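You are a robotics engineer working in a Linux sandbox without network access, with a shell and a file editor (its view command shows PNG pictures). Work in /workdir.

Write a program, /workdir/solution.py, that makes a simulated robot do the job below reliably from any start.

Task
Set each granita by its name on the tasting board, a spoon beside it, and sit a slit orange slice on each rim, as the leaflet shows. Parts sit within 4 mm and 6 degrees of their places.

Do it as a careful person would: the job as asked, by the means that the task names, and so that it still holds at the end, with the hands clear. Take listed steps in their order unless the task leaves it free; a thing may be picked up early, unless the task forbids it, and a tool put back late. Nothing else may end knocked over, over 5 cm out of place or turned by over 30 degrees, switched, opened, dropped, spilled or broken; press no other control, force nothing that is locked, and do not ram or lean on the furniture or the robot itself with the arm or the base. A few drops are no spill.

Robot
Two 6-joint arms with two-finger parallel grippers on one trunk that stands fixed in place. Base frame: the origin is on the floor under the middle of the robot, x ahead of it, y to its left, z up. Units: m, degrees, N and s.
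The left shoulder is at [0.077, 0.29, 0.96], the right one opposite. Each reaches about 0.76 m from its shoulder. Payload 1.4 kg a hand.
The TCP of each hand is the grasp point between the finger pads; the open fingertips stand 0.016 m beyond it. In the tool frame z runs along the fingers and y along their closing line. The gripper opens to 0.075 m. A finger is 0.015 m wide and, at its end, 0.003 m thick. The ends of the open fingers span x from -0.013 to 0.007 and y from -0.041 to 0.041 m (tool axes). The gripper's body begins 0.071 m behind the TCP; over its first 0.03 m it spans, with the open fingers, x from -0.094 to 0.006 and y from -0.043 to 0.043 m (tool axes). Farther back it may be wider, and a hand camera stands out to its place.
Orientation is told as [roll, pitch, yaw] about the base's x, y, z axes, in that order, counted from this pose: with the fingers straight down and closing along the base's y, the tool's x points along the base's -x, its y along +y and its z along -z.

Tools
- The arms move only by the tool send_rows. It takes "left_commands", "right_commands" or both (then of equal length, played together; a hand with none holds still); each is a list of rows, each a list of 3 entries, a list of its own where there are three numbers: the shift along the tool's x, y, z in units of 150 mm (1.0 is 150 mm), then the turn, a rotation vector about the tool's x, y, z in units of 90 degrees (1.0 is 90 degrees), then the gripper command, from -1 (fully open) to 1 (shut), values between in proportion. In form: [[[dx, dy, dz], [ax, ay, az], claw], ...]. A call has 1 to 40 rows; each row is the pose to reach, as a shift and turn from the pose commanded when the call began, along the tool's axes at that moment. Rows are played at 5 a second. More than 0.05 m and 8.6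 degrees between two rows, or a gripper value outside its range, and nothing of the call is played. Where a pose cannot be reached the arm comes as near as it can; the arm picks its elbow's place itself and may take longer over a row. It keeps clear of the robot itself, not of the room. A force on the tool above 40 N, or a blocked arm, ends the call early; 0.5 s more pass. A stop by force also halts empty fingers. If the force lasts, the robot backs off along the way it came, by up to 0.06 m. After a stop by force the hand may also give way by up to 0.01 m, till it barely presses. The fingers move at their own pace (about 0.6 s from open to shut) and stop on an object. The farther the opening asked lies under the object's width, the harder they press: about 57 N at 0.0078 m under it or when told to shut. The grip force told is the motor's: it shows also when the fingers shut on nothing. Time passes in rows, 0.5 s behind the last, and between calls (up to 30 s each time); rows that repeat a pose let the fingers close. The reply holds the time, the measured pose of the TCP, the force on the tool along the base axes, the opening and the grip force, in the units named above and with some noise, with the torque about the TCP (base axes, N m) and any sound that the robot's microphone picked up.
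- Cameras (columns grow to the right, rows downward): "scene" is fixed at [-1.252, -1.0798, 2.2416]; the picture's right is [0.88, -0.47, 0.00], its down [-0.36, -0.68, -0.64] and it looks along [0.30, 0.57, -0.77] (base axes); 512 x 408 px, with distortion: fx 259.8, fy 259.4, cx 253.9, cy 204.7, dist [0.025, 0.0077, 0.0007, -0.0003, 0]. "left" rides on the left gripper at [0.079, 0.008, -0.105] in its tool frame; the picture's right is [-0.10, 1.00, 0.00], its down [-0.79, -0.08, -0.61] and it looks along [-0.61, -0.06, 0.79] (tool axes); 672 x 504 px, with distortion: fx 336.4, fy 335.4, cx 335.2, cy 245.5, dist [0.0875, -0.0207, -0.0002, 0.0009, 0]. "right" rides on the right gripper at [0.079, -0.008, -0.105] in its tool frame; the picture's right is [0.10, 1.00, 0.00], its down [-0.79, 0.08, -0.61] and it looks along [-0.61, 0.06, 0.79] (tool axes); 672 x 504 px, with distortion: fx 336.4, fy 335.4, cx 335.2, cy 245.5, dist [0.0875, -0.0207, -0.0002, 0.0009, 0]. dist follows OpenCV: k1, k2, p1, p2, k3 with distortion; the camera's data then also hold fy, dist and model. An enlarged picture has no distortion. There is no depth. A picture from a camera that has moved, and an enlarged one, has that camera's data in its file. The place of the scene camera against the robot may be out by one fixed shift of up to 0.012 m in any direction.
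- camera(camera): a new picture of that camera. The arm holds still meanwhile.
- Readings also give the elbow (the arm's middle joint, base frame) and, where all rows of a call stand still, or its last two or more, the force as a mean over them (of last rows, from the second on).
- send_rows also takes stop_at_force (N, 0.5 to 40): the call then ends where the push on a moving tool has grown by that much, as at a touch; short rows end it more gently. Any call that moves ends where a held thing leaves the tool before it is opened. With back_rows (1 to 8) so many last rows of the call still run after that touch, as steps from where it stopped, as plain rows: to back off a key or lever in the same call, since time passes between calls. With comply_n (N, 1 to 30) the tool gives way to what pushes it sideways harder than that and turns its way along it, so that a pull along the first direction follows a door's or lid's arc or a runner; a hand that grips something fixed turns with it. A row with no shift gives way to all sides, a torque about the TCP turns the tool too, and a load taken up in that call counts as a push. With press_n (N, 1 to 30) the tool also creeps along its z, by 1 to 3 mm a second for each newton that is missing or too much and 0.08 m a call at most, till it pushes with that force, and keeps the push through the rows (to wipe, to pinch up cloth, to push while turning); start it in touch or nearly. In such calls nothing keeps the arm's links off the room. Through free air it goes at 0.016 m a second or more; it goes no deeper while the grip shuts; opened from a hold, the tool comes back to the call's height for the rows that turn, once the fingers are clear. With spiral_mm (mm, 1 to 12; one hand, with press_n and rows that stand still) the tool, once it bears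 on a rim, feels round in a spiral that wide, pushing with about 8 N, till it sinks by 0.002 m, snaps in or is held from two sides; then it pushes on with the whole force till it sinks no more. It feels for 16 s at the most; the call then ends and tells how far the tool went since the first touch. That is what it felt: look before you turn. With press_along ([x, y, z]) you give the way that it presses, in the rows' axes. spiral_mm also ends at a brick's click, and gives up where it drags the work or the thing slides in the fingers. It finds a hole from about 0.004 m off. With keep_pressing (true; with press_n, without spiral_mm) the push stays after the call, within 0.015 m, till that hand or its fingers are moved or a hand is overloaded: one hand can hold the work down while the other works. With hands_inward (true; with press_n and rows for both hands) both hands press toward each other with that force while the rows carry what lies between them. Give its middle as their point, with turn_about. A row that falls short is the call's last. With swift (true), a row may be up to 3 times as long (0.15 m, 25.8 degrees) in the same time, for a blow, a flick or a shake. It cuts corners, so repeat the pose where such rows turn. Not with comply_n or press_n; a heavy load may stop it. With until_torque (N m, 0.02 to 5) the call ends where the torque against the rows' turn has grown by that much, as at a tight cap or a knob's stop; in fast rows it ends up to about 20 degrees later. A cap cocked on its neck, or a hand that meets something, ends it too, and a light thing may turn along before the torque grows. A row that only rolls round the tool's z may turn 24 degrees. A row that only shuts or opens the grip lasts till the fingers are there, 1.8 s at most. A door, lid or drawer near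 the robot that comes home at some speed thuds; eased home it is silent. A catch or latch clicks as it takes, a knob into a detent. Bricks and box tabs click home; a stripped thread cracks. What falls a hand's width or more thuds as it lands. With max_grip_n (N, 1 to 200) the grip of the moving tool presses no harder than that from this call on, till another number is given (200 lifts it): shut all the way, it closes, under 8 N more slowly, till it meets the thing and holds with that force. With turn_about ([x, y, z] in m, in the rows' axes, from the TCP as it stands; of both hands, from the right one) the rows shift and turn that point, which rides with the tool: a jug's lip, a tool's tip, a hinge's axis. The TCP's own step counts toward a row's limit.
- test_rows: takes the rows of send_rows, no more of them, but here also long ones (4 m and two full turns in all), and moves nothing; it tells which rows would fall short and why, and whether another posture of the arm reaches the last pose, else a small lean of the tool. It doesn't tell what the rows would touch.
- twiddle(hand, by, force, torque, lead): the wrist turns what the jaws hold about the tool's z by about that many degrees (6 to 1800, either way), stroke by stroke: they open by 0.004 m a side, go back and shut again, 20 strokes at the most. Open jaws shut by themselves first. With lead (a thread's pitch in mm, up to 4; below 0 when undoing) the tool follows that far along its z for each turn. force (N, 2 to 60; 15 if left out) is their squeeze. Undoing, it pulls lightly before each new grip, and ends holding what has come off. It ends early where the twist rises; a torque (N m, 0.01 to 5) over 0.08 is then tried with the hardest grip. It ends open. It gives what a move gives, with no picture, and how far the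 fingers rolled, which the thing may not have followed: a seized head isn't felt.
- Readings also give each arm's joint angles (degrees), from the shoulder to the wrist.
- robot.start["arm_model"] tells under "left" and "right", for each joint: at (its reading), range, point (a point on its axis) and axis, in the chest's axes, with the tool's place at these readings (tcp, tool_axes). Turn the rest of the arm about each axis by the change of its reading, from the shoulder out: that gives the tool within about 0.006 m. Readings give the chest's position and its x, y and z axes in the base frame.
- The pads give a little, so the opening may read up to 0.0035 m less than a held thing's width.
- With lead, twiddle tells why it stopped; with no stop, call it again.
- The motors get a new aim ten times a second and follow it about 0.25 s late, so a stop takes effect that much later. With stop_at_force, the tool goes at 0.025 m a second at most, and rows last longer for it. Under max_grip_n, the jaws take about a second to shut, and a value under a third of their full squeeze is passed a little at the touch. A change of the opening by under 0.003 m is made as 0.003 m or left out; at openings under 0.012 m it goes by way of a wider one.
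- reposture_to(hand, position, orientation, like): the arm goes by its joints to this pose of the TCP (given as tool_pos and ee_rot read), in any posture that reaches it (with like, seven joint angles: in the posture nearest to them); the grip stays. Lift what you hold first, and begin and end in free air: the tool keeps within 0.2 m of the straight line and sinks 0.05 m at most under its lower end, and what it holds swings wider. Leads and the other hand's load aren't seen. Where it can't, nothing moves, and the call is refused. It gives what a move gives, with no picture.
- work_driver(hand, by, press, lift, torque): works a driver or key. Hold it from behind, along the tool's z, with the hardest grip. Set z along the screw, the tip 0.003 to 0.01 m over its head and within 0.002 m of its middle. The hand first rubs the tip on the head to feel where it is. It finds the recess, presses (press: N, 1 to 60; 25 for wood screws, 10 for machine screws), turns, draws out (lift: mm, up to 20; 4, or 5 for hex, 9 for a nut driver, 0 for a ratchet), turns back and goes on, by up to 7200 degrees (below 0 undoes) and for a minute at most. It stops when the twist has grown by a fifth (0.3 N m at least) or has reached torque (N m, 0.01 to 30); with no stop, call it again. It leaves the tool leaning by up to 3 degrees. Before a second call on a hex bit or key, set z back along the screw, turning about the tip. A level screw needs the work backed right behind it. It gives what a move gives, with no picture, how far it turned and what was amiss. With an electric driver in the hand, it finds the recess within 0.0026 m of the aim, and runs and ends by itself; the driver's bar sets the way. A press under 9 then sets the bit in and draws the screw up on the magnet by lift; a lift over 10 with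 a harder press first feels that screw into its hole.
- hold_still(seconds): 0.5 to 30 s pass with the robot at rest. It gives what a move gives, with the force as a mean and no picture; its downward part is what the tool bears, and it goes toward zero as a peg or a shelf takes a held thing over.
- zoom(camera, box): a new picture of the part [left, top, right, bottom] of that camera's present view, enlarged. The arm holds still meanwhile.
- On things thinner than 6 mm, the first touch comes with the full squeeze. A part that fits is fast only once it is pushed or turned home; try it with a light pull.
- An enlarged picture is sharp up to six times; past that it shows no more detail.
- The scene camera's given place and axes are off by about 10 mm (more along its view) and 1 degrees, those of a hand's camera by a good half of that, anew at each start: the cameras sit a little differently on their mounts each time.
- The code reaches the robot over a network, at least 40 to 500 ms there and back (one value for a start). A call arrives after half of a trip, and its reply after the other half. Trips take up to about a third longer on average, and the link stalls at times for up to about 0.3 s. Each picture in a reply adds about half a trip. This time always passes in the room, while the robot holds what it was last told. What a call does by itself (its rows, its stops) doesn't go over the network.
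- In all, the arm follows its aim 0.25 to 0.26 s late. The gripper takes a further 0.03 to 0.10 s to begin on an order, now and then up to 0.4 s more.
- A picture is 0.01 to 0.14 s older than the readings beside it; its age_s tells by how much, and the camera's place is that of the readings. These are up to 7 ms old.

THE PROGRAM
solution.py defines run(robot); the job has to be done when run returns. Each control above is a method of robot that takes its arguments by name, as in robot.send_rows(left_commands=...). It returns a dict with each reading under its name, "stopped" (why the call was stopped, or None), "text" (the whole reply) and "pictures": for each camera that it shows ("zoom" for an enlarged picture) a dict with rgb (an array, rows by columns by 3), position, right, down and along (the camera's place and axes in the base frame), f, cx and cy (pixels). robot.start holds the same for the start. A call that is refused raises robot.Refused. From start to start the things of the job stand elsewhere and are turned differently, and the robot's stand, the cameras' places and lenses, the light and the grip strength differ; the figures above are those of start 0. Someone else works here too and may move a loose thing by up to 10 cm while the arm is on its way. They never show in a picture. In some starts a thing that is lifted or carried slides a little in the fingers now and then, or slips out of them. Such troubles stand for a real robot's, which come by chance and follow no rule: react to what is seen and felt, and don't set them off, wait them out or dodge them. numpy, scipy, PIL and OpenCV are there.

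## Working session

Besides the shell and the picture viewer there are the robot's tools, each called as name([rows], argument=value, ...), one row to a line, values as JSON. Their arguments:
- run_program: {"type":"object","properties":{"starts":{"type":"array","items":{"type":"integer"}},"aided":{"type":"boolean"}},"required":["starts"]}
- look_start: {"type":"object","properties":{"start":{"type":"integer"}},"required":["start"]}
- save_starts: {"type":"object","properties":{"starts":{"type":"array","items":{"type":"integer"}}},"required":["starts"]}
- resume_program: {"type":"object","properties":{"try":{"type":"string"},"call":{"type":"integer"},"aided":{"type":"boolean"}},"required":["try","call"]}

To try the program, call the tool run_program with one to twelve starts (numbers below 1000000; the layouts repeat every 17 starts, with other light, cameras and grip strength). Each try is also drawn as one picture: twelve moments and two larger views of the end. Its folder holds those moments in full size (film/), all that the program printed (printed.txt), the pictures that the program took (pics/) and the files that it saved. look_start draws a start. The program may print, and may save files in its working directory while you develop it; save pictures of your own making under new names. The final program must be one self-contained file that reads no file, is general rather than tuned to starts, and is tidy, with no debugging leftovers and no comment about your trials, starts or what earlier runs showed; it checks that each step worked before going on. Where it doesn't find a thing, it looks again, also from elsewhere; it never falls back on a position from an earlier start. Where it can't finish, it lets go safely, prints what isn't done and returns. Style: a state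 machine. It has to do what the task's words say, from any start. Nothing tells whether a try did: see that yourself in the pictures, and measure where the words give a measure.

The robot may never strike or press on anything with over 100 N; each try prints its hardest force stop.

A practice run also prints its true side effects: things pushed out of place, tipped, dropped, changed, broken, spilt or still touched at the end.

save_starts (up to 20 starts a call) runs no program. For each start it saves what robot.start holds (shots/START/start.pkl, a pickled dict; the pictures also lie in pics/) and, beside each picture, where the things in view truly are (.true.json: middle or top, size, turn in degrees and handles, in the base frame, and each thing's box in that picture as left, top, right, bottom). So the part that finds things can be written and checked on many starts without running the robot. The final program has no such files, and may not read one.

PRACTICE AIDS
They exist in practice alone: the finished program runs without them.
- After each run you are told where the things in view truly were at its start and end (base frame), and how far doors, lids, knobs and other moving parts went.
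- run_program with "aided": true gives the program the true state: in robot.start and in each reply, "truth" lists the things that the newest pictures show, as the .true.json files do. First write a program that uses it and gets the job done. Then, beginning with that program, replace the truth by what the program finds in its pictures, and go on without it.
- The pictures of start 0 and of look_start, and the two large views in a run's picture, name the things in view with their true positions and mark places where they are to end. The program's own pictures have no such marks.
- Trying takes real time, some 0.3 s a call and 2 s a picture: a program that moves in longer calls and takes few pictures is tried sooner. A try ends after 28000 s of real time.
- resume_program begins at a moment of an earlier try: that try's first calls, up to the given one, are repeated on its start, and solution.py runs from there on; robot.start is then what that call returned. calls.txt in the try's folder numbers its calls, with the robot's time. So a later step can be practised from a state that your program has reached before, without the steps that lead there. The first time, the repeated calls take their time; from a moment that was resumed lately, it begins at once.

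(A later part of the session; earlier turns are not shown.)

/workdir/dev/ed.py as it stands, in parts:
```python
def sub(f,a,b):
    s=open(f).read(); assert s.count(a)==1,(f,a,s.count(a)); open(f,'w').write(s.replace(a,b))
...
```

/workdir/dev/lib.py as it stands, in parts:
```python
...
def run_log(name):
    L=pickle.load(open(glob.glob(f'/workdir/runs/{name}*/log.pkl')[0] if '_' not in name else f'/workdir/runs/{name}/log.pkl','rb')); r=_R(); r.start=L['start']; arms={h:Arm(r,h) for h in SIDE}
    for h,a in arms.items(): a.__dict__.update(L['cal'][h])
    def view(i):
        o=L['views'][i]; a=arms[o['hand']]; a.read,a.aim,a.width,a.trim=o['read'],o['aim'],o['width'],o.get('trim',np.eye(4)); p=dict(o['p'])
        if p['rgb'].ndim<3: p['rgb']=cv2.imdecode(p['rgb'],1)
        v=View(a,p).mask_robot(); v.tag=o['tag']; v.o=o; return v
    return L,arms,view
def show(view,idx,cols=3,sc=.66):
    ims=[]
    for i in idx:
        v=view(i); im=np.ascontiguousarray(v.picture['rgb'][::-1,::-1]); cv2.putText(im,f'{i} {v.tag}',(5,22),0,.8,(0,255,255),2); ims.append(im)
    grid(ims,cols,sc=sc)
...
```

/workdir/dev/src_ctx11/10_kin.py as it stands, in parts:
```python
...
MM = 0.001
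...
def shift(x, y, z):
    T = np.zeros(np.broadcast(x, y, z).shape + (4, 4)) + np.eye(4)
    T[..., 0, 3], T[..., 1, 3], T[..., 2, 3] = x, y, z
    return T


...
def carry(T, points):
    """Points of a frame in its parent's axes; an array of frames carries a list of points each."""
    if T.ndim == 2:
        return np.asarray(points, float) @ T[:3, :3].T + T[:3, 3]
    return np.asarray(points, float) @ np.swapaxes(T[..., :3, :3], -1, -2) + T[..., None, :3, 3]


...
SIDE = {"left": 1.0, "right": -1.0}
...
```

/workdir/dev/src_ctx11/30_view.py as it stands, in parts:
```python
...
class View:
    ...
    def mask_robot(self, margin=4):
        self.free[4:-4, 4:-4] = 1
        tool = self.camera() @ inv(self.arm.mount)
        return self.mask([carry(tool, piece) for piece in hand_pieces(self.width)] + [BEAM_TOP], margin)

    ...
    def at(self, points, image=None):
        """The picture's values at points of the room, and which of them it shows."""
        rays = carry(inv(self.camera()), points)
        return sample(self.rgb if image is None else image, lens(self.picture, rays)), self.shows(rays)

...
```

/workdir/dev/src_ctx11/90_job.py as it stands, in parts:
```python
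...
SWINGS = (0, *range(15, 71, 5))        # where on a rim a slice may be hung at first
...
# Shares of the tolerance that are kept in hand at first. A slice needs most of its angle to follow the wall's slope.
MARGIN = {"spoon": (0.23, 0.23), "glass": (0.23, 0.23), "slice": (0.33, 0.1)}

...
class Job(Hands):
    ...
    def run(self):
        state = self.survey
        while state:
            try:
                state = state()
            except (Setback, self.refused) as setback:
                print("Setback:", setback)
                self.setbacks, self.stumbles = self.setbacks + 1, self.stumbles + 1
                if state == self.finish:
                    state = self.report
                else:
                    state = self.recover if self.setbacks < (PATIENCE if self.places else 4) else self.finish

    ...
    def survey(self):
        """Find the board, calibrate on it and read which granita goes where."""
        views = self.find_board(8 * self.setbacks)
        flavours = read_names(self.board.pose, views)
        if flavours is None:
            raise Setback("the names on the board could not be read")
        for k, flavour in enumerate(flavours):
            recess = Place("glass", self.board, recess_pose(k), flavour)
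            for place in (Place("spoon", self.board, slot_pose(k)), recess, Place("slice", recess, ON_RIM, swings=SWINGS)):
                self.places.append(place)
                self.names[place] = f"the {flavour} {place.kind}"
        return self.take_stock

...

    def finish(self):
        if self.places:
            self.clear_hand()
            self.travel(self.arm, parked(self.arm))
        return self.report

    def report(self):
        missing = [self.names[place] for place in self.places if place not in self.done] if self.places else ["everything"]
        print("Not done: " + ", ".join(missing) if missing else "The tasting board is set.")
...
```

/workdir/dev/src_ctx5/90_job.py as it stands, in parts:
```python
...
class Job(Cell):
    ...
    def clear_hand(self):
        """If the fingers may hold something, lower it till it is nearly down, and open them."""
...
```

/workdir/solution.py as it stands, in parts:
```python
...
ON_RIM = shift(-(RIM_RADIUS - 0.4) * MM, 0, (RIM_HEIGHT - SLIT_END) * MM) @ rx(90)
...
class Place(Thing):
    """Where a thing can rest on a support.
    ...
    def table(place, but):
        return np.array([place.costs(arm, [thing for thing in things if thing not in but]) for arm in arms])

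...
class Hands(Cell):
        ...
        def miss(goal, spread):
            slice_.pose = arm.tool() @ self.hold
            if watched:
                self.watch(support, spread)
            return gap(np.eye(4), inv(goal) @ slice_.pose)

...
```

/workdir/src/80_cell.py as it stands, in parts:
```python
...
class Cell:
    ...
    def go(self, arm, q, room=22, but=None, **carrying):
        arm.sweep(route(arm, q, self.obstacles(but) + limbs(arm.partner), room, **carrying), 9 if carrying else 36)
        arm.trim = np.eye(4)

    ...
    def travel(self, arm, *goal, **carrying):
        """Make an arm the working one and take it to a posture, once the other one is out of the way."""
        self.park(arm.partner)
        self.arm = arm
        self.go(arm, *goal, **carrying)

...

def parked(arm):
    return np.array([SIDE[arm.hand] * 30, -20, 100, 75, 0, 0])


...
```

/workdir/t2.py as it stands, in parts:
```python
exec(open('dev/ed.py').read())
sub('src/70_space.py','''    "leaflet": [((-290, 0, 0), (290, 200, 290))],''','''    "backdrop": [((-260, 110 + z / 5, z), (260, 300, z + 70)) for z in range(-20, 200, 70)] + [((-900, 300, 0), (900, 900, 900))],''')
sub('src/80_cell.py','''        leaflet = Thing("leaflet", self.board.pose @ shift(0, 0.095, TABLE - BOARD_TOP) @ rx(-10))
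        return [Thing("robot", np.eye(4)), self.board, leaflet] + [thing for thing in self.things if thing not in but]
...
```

```bash
cd /workdir && cat src/10_kin.py src/30_view.py src/50_calib.py; cat build.sh
```

```text
import collections
import functools
import itertools

import cv2
import numpy as np
from scipy import linalg, ndimage, optimize
from scipy.sparse import csgraph
from scipy.spatial.transform import Rotation

MM = 0.001
UP = np.array([0.0, 0.0, 1.0])


class Setback(Exception):
    """A step did not work; the state machine looks again and retries."""


# ---------------------------------------------------------------- frames (one or an array of them)

def unit(v):
    v = np.asarray(v, float)
    return v / np.maximum(np.linalg.norm(v, axis=-1, keepdims=True), 1e-12)


def shift(x, y, z):
    T = np.zeros(np.broadcast(x, y, z).shape + (4, 4)) + np.eye(4)
    T[..., 0, 3], T[..., 1, 3], T[..., 2, 3] = x, y, z
    return T


def spin(i, j, degrees):
    a = np.radians(degrees)
    T = np.zeros(a.shape + (4, 4)) + np.eye(4)
    T[..., i, i] = T[..., j, j] = np.cos(a)
    T[..., j, i], T[..., i, j] = np.sin(a), -np.sin(a)
    return T


def rx(degrees):
    return spin(1, 2, degrees)


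def ry(degrees):
    return spin(2, 0, degrees)


def rz(degrees):
    return spin(0, 1, degrees)


def move(v):
    return shift(*np.moveaxis(np.asarray(v, float), -1, 0))


def inv(T):
    return np.linalg.inv(T)


def carry(T, points):
    """Points of a frame in its parent's axes; an array of frames carries a list of points each."""
    if T.ndim == 2:
        return np.asarray(points, float) @ T[:3, :3].T + T[:3, 3]
    return np.asarray(points, float) @ np.swapaxes(T[..., :3, :3], -1, -2) + T[..., None, :3, 3]


def twist(v):
    """Pose from a shift in mm and a rotation vector in degrees."""
    T = np.eye(4)
    T[:3, :3], T[:3, 3] = cv2.Rodrigues(np.radians(np.asarray(v[3:6], float)))[0], np.asarray(v[:3]) * MM
    return T


def turn_of(T):
    return Rotation.from_matrix(T[..., :3, :3]).as_rotvec(degrees=True)


def gap(A, B):
    """What leads from pose A to pose B, in base axes: mm and degrees."""
    return np.concatenate([(B[..., :3, 3] - A[..., :3, 3]) / MM, turn_of(B @ inv(A))], axis=-1)


def nudge(T, v):
    """A pose shifted, and turned about its own origin, in base axes; the reverse of gap."""
    return move(T[:3, 3]) @ twist(v) @ move(-T[:3, 3]) @ T


def swung(T, axis, degrees):
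    """A pose turned about another frame's z."""
    return axis @ rz(degrees) @ inv(axis) @ T


def bearing(v):
    return np.degrees(np.arctan2(v[..., 1], v[..., 0]))


def wrap(a):
    return (a + 180) % 360 - 180


def combinations(*ranges):
    return [axis.ravel().astype(float) for axis in np.meshgrid(*ranges, indexing="ij")]


# ---------------------------------------------------------------- kinematics

SIDE = {"left": 1.0, "right": -1.0}
DOWN = np.diag([-1.0, 1.0, -1.0, 1.0])
JOINT_LOW = np.array([-140, -88, 20, -88, -88, -118.0])
JOINT_HIGH = np.array([140, 118, 175, 88, 88, 118.0])
UPPER_ARM, FOREARM, WRIST = 0.264, np.array([0.245, 0, 0.06]), 0.074
HAND = np.array([0.044, 0, 0.1663])


def shoulder(hand):
    return np.array([0.06, 0.3 * SIDE[hand], 0.96])


def links(hand, q):
    """Frames at the elbow, the forearm's end, the wrist and the tool."""
    q = np.moveaxis(np.asarray(q, float), -1, 0)
    elbow = move(shoulder(hand)) @ rz(q[0]) @ shift(0.02, 0, 0) @ ry(q[1]) @ shift(0, 0, UPPER_ARM)
    end = elbow @ ry(q[2] - 90) @ shift(*FOREARM)
    wrist = end @ ry(q[3] - 90) @ shift(0, 0, -WRIST)
    return elbow, end, wrist, wrist @ rx(q[4]) @ rz(q[5]) @ DOWN @ shift(*HAND)


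def forward(hand, q):
    return links(hand, q)[3]


def inverse(hand, T):
    """Elbow-up joint angles for tool poses; beyond its length the arm comes out straight."""
    w = T[..., :3, 3] - T[..., :3, :3] @ HAND - shoulder(hand)
    swing = bearing(w)
    M = rz(-swing) @ T @ DOWN
    pitch = np.arctan2(M[..., 0, 2], M[..., 2, 2])
    out = np.hypot(w[..., 0], w[..., 1]) - 0.02 + WRIST * np.sin(pitch)
    high = w[..., 2] + WRIST * np.cos(pitch)
    fore = np.linalg.norm(FOREARM)
    bend = np.arccos(np.clip((out ** 2 + high ** 2 - UPPER_ARM ** 2 - fore ** 2) / (2 * UPPER_ARM * fore), -1, 1))
    lift = np.arctan2(out, high) - np.arctan2(fore * np.sin(bend), UPPER_ARM + fore * np.cos(bend))
    elbow = bend + np.arctan2(FOREARM[2], FOREARM[0])
    return wrap(np.degrees(np.stack([
        np.radians(swing), lift, elbow, pitch + np.pi - lift - elbow,
        np.arcsin(np.clip(-M[..., 1, 2], -1, 1)), np.arctan2(M[..., 1, 0], M[..., 1, 1])], axis=-1)))


def jacobian(hand, q, point):
    """Motion of a frame on the tool (mm, degrees) per degree of each joint."""
    return gap(forward(hand, q) @ point, forward(hand, q + 0.01 * np.eye(6)) @ point).T / 0.01


# ---------------------------------------------------------------- pictures

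def sample(image, uv):
    """Bilinear values of an image at pixel positions of any array shape."""
    flat = np.asarray(uv, np.float32).reshape(-1, 2)
    padded = np.zeros((len(flat) // 1000 + 1) * 2000, np.float32).reshape(-1, 2)
    padded[:len(flat)] = flat
    values = cv2.remap(image, padded.reshape(-1, 1000, 2), None, cv2.INTER_LINEAR,
                       borderMode=cv2.BORDER_REPLICATE)
    return values.reshape((-1,) + image.shape[2:])[:len(flat)].reshape(uv.shape[:-1] + image.shape[2:])


def lens(picture, rays):
    """Pixels of points given in the camera's frame; far outside the picture if out of sight."""
    depth = np.maximum(rays[..., 2], 1e-4)
    x, y = rays[..., 0] / depth, rays[..., 1] / depth
    if "dist" in picture:
        k1, k2, p1, p2, k3 = picture["dist"]
        r2 = np.minimum(x * x + y * y, 2.0)
        x, y = np.clip(x, -3, 3), np.clip(y, -3, 3)
        k = 1 + r2 * (k1 + r2 * (k2 + r2 * k3))
        x, y = (x * k + 2 * p1 * x * y + p2 * (r2 + 2 * x * x),
                y * k + p1 * (r2 + 2 * y * y) + 2 * p2 * x * y)
    return np.clip(np.stack([picture["cx"] + picture["f"] * x,
                             picture["cy"] + picture.get("fy", picture["f"]) * y], -1), -9e3, 9e3)


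BLUR = {"edge": (0.6, 0.3), "outer": (0.6, 0.3), "hand": (0.6, 0.3), "wood": (2.5, 1.5), "lip": (0.7, 0.3), "peel": (0.9, 0.35)}


class View:
    """A hand camera's picture, with the arm's state at that moment."""

    def __init__(self, arm, picture):
        self.arm, self.picture = arm, picture
        self.read, self.lag, self.trim, self.width = arm.read.copy(), arm.lag(), arm.trim, arm.width
        self.rgb = cv2.GaussianBlur(picture["rgb"].astype(np.float32), (0, 0), 0.7)
        self.free = np.zeros(self.rgb.shape[:2], np.uint8)
        self.free[4:-4, 4:-4] = 1
        self.slope = None

    def mask(self, pieces, margin=4):
        """Leave out of account what some convex pieces, given as points of the room, cover."""
        hidden, eye = np.zeros_like(self.free), inv(self.camera())
        for piece in pieces:
            rays = carry(eye, piece)
            if (rays[:, 2] > 0.01).any():
                cv2.fillConvexPoly(hidden, cv2.convexHull(lens(self.picture, rays[rays[:, 2] > 0.01]).astype(np.int32)), 1)
        self.free &= 1 - cv2.dilate(hidden, np.ones((2 * margin + 1,) * 2))
        return self

    def mask_robot(self, margin=4):
        self.free[4:-4, 4:-4] = 1
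        tool = self.camera() @ inv(self.arm.mount)
        return self.mask([carry(tool, piece) for piece in hand_pieces(self.width)] + [BEAM_TOP], margin)

    def peel(self):
        return peel_likeness(self.rgb)

    def grain(self):
        return grain(cv2.GaussianBlur(self.rgb, (0, 0), 0.7))

    def camera(self, error=0.0):
        arm = self.arm
        return self.trim @ arm.base @ forward(arm.hand, arm.true_joints(self.read, self.lag) + error) @ arm.mount

    def shows(self, rays):
        return (sample(self.free, lens(self.picture, rays)) > 0) & (rays[..., 2] > 0.02)

    def at(self, points, image=None):
        """The picture's values at points of the room, and which of them it shows."""
        rays = carry(inv(self.camera()), points)
        return sample(self.rgb if image is None else image, lens(self.picture, rays)), self.shows(rays)

    def across(self, kind, uv, normal, reach, scale):
        """Strength of an edge of this kind along each normal, where 1 is just about telling."""
        pad = 6 + int(2 * scale)
        spots = uv[:, None] + np.arange(-reach - pad, reach + pad + 1)[:, None] * normal[:, None]
        if kind == "hand":
            return np.abs(np.sum(sample(self.slope, spots) * normal[:, None], axis=2))[:, pad:-pad] / 0.15
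        along = normal[:, None, ::-1] * [-1.5, 1.5]
        rgb = sample(self.rgb, np.array([spots - along, spots, spots + along])).mean(axis=0)
        smooth = ndimage.gaussian_filter1d
        if kind == "wood":
            strength = -smooth(yellowness(rgb), 1.8, 1, order=1) / 0.015
        elif kind == "peel":
            strength = -smooth(orangeness(rgb), 1.2, 1, order=1) / 0.025
        else:
            strength = np.linalg.norm(smooth(np.sqrt(rgb + 5), 0.7, 1, order=1), axis=2) / 0.15
        if kind == "outer":
            strength = 3 * np.tanh(strength / 3) + 0.02 * strength
            beyond = np.max([np.roll(strength, -k, axis=1) for k in range(4, pad + 1)], axis=0)
            peaks = (strength > np.roll(strength, 1, axis=1)) & (strength >= np.roll(strength, -1, axis=1))
            strength = strength * ndimage.maximum_filter1d(peaks / np.maximum(1, 0.5 + beyond), 3, axis=1)
        if kind == "lip":
            half = max(1.3, 0.85 * scale)
            strength = np.sqrt(np.prod([ndimage.shift(strength, (0, s), order=1) for s in (half, -half)], axis=0))
            strength = smooth(strength, 0.4 * half, 1)
        return strength[:, pad:-pad]


def yellowness(rgb):
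    return (rgb[..., 1] - rgb[..., 2]) / (rgb[..., 1] + rgb[..., 2] + 12)


def orangeness(rgb):
    return (rgb[..., 0] - rgb[..., 2]) / (rgb[..., 0] + rgb[..., 2] + 12)


def floor_grid(x, y, z, step):
    """Points of a level grid; rows run along y and columns along x."""
    xs, ys = np.meshgrid(np.arange(*x, step), np.arange(*y, step))
    return np.dstack([xs, ys, np.full_like(xs, z)])


def summits(score, apart, least):
    """Cells of a map's local maxima above a level, highest first."""
    cells = np.argwhere((score == ndimage.maximum_filter(score, 2 * apart + 1)) & (score > least))
    return sorted(map(tuple, cells), key=lambda cell: -score[cell])


def strokes(corners, step):
    """Short strokes (pairs of points, m) spaced along a polyline that is given in mm."""
    corners = np.array(corners, float)
    along = np.r_[0, np.cumsum(np.linalg.norm(np.diff(corners, axis=0), axis=1))]
    count = max(1, round(along[-1] / step))
    at = (np.arange(count)[:, None] + [0.5, 0.52]) * along[-1] / count
    return np.stack([np.interp(at, along, c) for c in corners.T], -1) * MM


def circle(radius, z, count=48, centre=(0, 0), span=(0, 360)):
    """Strokes along a level circle that is given in mm, anticlockwise."""
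    a = np.radians(span[0] + (np.arange(count)[:, None] + [0.5, 0.52]) * (span[1] - span[0]) / count)
    return np.stack([centre[0] + radius * np.cos(a), centre[1] + radius * np.sin(a), z + 0 * a], -1) * MM


def rectangle(x, y, z):
    return strokes([(-x, -y, z), (x, -y, z), (x, y, z), (-x, y, z), (-x, -y, z)], 4)


def edge_peaks(strength, reach, count=4):
    """The strongest peaks in profiles across an outline: offsets in pixels and weights up to 1."""
    before, here, after = strength[:, :-2], strength[:, 1:-1], strength[:, 2:]
    middle = here.shape[1] // 2
    peak = (here > before) & (here >= after) & (np.abs(np.arange(here.shape[1]) - middle) <= reach[:, None])
    offset = np.arange(here.shape[1]) - middle + 0.5 * (after - before) / np.maximum(2 * here - before - after, 1e-6)
    height = np.where(peak, np.maximum(here, 0), 0)
    best = np.argsort(-height, axis=1)[:, :count]
    height = np.take_along_axis(height, best, 1)
    weight = height ** 2 / (height ** 2 + 1) * (0.6 + 0.4 * height / (height[:, :1] + 1e-9))
    return np.where(height > 0, np.take_along_axis(offset, best, 1), 1e3), weight


def agree(J, offsets, weights, blur, x, scatter, tries):
    """The change of x that lays most strokes on a peak, annealed from several random starts."""
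    changes = np.random.default_rng(0).normal(size=(tries, len(x))) * scatter
    changes[0] = 0
    widest = max(1.0, 0.5 * scatter * np.median(np.linalg.norm(J, axis=1) / blur))
    for width in list(np.geomspace(widest, 1.0, 7)) + [1.0, 1.0]:
        sigma = width * blur
        miss = offsets - (changes @ J.T)[:, :, None]
        likely = weights / (1 + (miss / sigma[:, None]) ** 2 / 4) ** 2
        pick = likely.argmax(axis=2)[:, :, None]
        miss, likely = np.take_along_axis(miss, pick, 2)[..., 0], np.take_along_axis(likely, pick, 2)[..., 0]
        weighted = (0.5 * likely / sigma ** 2)[:, None, :] * J.T
        knowledge = weighted @ J + np.eye(len(x))
        changes += np.linalg.solve(knowledge, weighted @ miss[..., None] - (x + changes)[..., None])[..., 0]
    best = np.argmax(likely.sum(axis=1) - 0.5 * np.sum((x + changes) ** 2, axis=1))
    return changes[best], knowledge[best], likely[best], miss[best]


Fit = collections.namedtuple("Fit", "x covariance match seen")


def snap(shape, place, views, spread, start=None, scatters=(1.0, 0.25, 0.0), tries=24):
    """Fit a shape's outline to the edges in pictures.

    place(x, view) is the shape's pose in a camera's frame, spread the uncertainty of x (values
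    or a matrix root), and shape(eye) gives (kind of edge, strokes) pairs as seen from a point.
    The result tells how well the visible strokes match, and what share of them is visible.
    """
    root = np.diag(spread) if np.ndim(spread) == 1 else spread
    x = np.zeros(root.shape[1]) if start is None else np.linalg.lstsq(root, start, rcond=None)[0]
    for scatter in scatters:
        parts, total = [], 0
        for view in views:
            T = place(root @ x, view)
            nudged = np.array([place(root @ (x + 0.01 * e), view) for e in np.eye(len(x))])
            for kind, lines in shape(inv(T)[:3, 3]):
                total += len(lines)
                lines = lines[view.shows(carry(T, lines[:, 0]))]
                if not len(lines):
                    continue
                uv = lens(view.picture, carry(T, lines))
                normal = unit(uv[:, 1] - uv[:, 0])[:, ::-1] * [-1, 1]
                moved = lens(view.picture, lines[:, 0] @ nudged[:, :3, :3].transpose(0, 2, 1) + nudged[:, None, :3, 3])
                J = np.sum((moved - uv[:, 0]) * normal, axis=2).T / 0.01
                reach = np.minimum(2.5 * scatter * np.linalg.norm(J, axis=1), 70) + 4
                scale = view.picture["f"] * MM / carry(T, lines[:, 0])[:, 2]
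                strength = view.across(kind, uv[:, 0], normal, int(reach.max()) + 1, scale.mean())
                parts.append((J, *edge_peaks(strength, reach), np.hypot(BLUR[kind][0], BLUR[kind][1] * scale)))
        if sum(len(part[0]) for part in parts) < 8:
            return Fit(root @ x, root @ root.T, 0.0, 0.0)
        change, knowledge, likely, _ = agree(*map(np.concatenate, zip(*parts)), x, scatter, tries if scatter else 1)
        x = x + change
    return Fit(root @ x, root @ np.linalg.solve(knowledge, root.T), likely.mean(), len(likely) / total)


# ---------------------------------------------------------------- finding the board, and calibrating on it

OFFSETS = np.array([0.7, 0.6, 0.6, 2.8, 2, 2.8])         # degrees by which the joints' readings may be out
JITTER = np.array([0.07, 0.05, 0.05, 0.08, 0.12, 0.1])   # degrees by which they stray from any model


def lock_board(place, view, spread):
    """Fit the board in one picture, both directly and by way of its wood-coloured silhouette."""
    rough = snap(board_outline, place, [view], spread, scatters=(1, 0.5))
    return max(snap(board_edges, place, [view], spread, scatters=(0.7, 0.2, 0.05, 0)),
               snap(board_edges, place, [view], spread, rough.x, (0.1, 0.03, 0)), key=lambda fit: fit.match)


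def spot_board(views, step=0.008):
    """Rough pose of the board: the board-sized wood-coloured patch whose edges fit best, or None."""
    grid = floor_grid((-0.2, 1.1), (-1.0, 1.0), BOARD_TOP, step)
    tint, seen = 0.0, 0.0
    for view in views:
        rgb, shown = view.at(grid)
        wood = np.interp(yellowness(rgb), [0.05, 0.25, 0.38, 0.45], [0, 1, 1, 0]) * (rgb[..., 0] > 1.05 * rgb[..., 1])
        tint, seen = tint + wood * shown, seen + shown
    tint = np.where(seen > 0, tint / np.maximum(seen, 1), 0.3).astype(np.float32)
    reachable = np.all([np.linalg.norm(grid - shoulder(hand), axis=2) < 0.92 for hand in SIDE], axis=0)
    window = floor_grid((-38 * step, 38.5 * step), (-38 * step, 38.5 * step), 0, step)
    yaws, scores = range(-160, -19, 4), []
    for yaw in yaws:
        beyond = (np.abs(carry(rz(-yaw), window)) - BOARD_CORNERS[2] * MM)[..., :2].max(axis=2)
        inside, round_it = beyond < 0, (beyond > 0.01) & (beyond < 0.045)
        scores.append(cv2.filter2D(tint, -1, inside / inside.sum() - round_it / round_it.sum()) * reachable)
    for cell in summits(np.max(scores, axis=0), 8, 0.05)[:4]:
        guess = move(grid[cell]) @ rz(yaws[np.argmax(scores, axis=0)[cell]])

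        def place(x, view):
            return inv(view.camera(x[:6]) @ move(x[9:] * MM)) @ guess @ twist([x[6], x[7], 0, 0, 0, x[8]])

        fits = [lock_board(place, view, np.r_[OFFSETS, 25, 20, 4, 5, 5, 5]) for view in views]
        fits = [fit.x for fit in fits if fit.match > 0.68 and fit.seen > 0.4]
        if fits:
            x = np.median(fits, axis=0)
            return guess @ twist([x[6], x[7], 0, 0, 0, x[8]])
    return None


def fit_mount(arm, views):
    """Place the camera on the hand by the fingers' outline, which all its pictures share."""
    tones = [np.sqrt(view.rgb.mean(axis=2) + 5) for view in views]
    common = View(arm, views[0].picture)
    common.slope = np.median([np.dstack([cv2.Sobel(t, -1, 1, 0), cv2.Sobel(t, -1, 0, 1)]) / 8 for t in tones], axis=0)
    told = arm.told_mounts[0]
    fit = snap(open_fingers, lambda x, view: inv(told @ twist(x)), [common], [5, 5, 8, 0.6, 0.6, 0.6],
               scatters=(1.3, 0.7, 0.2, 0), tries=40)
    arm.mount = told @ twist(fit.x)
    for view in views:
        view.mask_robot()
    return fit


def calibrate(arms, views, board):
    """Estimate both arms' reading errors and the board's pose, taking in one picture after another."""
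    own = np.r_[OFFSETS, 0.6, 0.6, 0.6, 0.5, 0.5, 0.2, 0.1, 0.05, 0.5, 3, 2, 2, 0.3, 0.3, 0.25, 0.15, 0.05]
    spread = np.r_[own, own, 25, 25, 4]
    x, mounts = np.zeros(len(spread)), {arm: arm.mount for arm in arms}

    def apply(x, arm):
        e = x[arms.index(arm) * len(own):]
        arm.offset, arm.gain, arm.droop = e[:6], e[6:12], e[14]
        arm.wind_up = WIND_UP + [e[12], 0, 0, 0, e[13], 0]
        arm.base = move(shoulder(arm.hand)) @ twist([*e[15:20], 0]) @ move(-shoulder(arm.hand))
        arm.mount = twist([0, 0, 0, *e[20:23]]) @ mounts[arm]
        return board @ twist([x[-3], x[-2], 0, 0, 0, x[-1]])

    def place(change, view):
        moved = apply(x + change[6:], view.arm)
        return inv(view.camera(change[:6])) @ moved

    matched = []
    for _ in range(2):
        covariance = np.diag(spread ** 2)
        trusted, matched = matched, []
        for view in trusted + [view for view in views if view not in trusted]:
            root = linalg.block_diag(np.diag(JITTER), np.linalg.cholesky(covariance))
            if view in trusted:
                fit = snap(board_edges, place, [view], root, scatters=(0.03, 0))
            else:
                fit = lock_board(place, view, root)
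            if fit.match > 0.68 and fit.seen > 0.25:
                x, covariance = x + fit.x[6:], fit.covariance[6:, 6:]
                matched.append(view)
    return [apply(x, arm) for arm in arms][0], matched
#!/bin/sh
# ./build.sh [extra dev files]
cd /workdir && cat src/*.py "$@" > solution.py && python3 -c "import runpy; assert runpy.run_path('solution.py')['run']" && echo built
```

```bash
cd /workdir && cat > dev/t17.py <<'E'
exec(open('/workdir/dev/lib.py').read())
L,arms,view=run_log('032_start101'); B=L['board']
P=carry(B,np.array([(x,120+z/4,z) for x in range(-200,201,40) for z in range(20,240,30)])*MM)
sc=[]
for i in range(len(L['views'])):
    v=view(i); sc.append(v.at(P)[1].mean())
best=np.argsort(sc)[::-1][:2]; print(best,np.array(sc)[best]); show(view,best,2,1.1)
E
python3 dev/t17.py
```

```text
[  6 105] [0.75 0.73]
```

View /workdir/m.png

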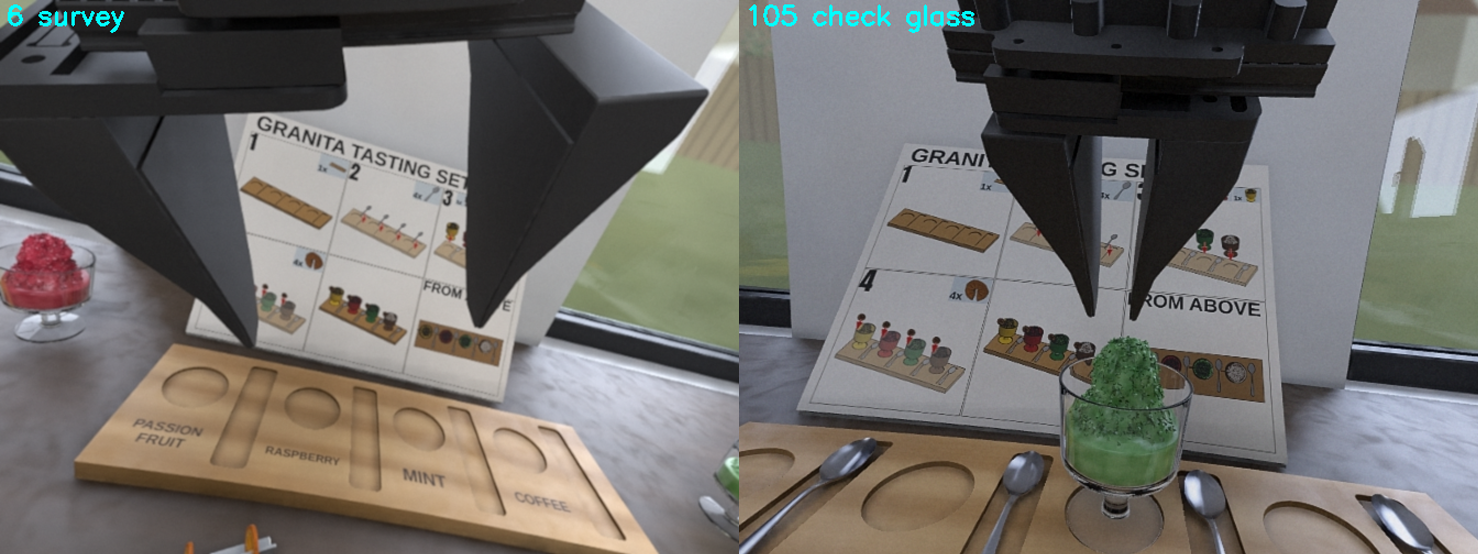

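```bash
cd /workdir && cp -r src dev/src_run032 && python3 - <<'E'
exec(open('dev/ed.py').read())
f='src/10_kin.py'
sub(f,'import collections\n','''"""Sets a granita tasting board in the leaflet's order: the spoons, then the glasses, then the orange slices.

Things are found by fitting their outlines to the hand cameras' pictures. The arms are soft and their readings
are out, so they are calibrated on the board first, and each fine move is trimmed by a close look at its target.
The state machine is the class Job, at the end. Lengths are in m and angles in degrees unless noted otherwise.
"""
import collections
''')
f='src/30_view.py'
sub(f,'likely[best], miss[best]','likely[best]'); sub(f,'change, knowledge, likely, _ =','change, knowledge, likely =')
sub('src/50_calib.py','''        view.mask_robot()
    return fit
''','''        view.mask_robot()
''')
f='src/90_job.py'
sub(f,'"slice": (0.33, 0.1)}','"slice": (0.5, 0.1)}\nSLICE_PLACE = shift(0, 0.4 * MM, 0) @ ON_RIM    # on a glass that is drawn to the near wall of its recess')
sub(f,'Place("slice", recess, ON_RIM, swings=SWINGS)','Place("slice", recess, SLICE_PLACE, swings=SWINGS)')
sub(f,'''    def finish(self):
        if self.places:
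            self.clear_hand()
            self.travel(self.arm, parked(self.arm))
''','''    def finish(self):
        """Let go of anything still held, and fold both arms before the trunk, clear of the table."""
        if self.places:
            self.clear_hand()
            self.travel(self.arm, parked(self.arm))
            for arm in self.arms:
                self.go(arm, parked(arm, -10))
''')
sub(f,'except (Setback, self.refused) as setback:','except (Setback, self.refused, np.linalg.LinAlgError) as setback:')
sub('src/80_cell.py','''def parked(arm):
    return np.array([SIDE[arm.hand] * 30,''','''def parked(arm, outward=30):
    return np.array([SIDE[arm.hand] * outward,''')
E
./build.sh && python3 - <<'E'
import ast,re
s=open('solution.py').read(); t=ast.parse(s)
names=[n.name for n in ast.walk(t) if isinstance(n,(ast.FunctionDef,ast.ClassDef))]+[x.id for n in t.body if isinstance(n,ast.Assign) for y in n.targets for x in ast.walk(y) if isinstance(x,ast.Name)]
print('unused',[n for n in names if len(re.findall(r'\b'+n+r'\b',s))<2])
for f in ast.walk(t):
    if isinstance(f,ast.FunctionDef):
        used={x.id for x in ast.walk(f) if isinstance(x,ast.Name) and isinstance(x.ctx,ast.Load)}
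        st={x.id for x in ast.walk(f) if isinstance(x,ast.Name) and isinstance(x.ctx,ast.Store)}|{a.arg for a in f.args.args}
        if st-used-{'self','_','eye'}: print(f.name,st-used)
print(max(map(len,s.split('\n'))),len(s.split('\n')),re.findall(r'open\(|truth|pickle|start \d|trial',s))
E
export OMP_NUM_THREADS=1; (python3 dev/fake.py 1 >/tmp/a.txt 2>&1 & python3 dev/fake.py 11 > /tmp/b.txt 2>&1; wait); cut -c1-250 /tmp/a.txt /tmp/b.txt; ls runs | sed 's/.*start//' | sort -n | uniq | tr '\n' ' '; ls shots | sort -n | tr '\n' ' '
```

```text
built
unused []
133 2114 []
The tasting board is set.
1 noview sp0l/41 sp3r/12 sp1r/0 sp2r/0 slow4 gl0r/34 gl2r/35 slow6 gl3l/59 slow4 gl1l/65 sl1r-1/37 [14,29,0.36] sl2r-1/23 [16,29,0.36] sl0r-1/43 [1,29,0.36] sl3r-1/23 [1,29,0.36] calls 437 rows 4688 pics 178 69s
The tasting board is set.
11 sp1r/48 sp3r/41 spbr/36 spbr/23 sp0l/43 sp2r/47 glbr/35 gl0l/50 gl2r/59 slow5 glbl/49 slow5 gl1l/64 gl3r/49 sl1l34/63 [5,29,0.36] TURN >l65 sl0l34/63 [10,22,0.36] >l70 sl2l39/63 [10,29,0.36] >r75 sl3r59/63 [30,29,0.36] >r75 calls 626 rows 6623 pic
0 1 2 3 4 5 6 7 8 9 10 11 12 14 15 17 18 20 21 25 28 29 30 33 34 35 37 44 51 52 53 54 55 56 57 58 59 60 61 62 63 64 65 66 67 68 69 70 71 72 73 74 75 76 77 78 79 80 81 82 83 84 85 86 87 88 89 90 91 92 93 94 95 96 97 98 99 100 101 102 103 104 105 107 108 110 112 113 115 117 122 130 0 1 2 3 4 5 6 7 8 9 10 11 12 13 14 15 16 
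```

```bash
cd /workdir && cat src/*.py | cmp - solution.py && echo "solution.py is the plain build" && md5sum solution.py && tail -n 3 solution.py
```

```text
solution.py is the plain build
8b530e6d5460b24f6ebb95a958053a19  solution.py

def run(robot):
    Job(robot).run()
```

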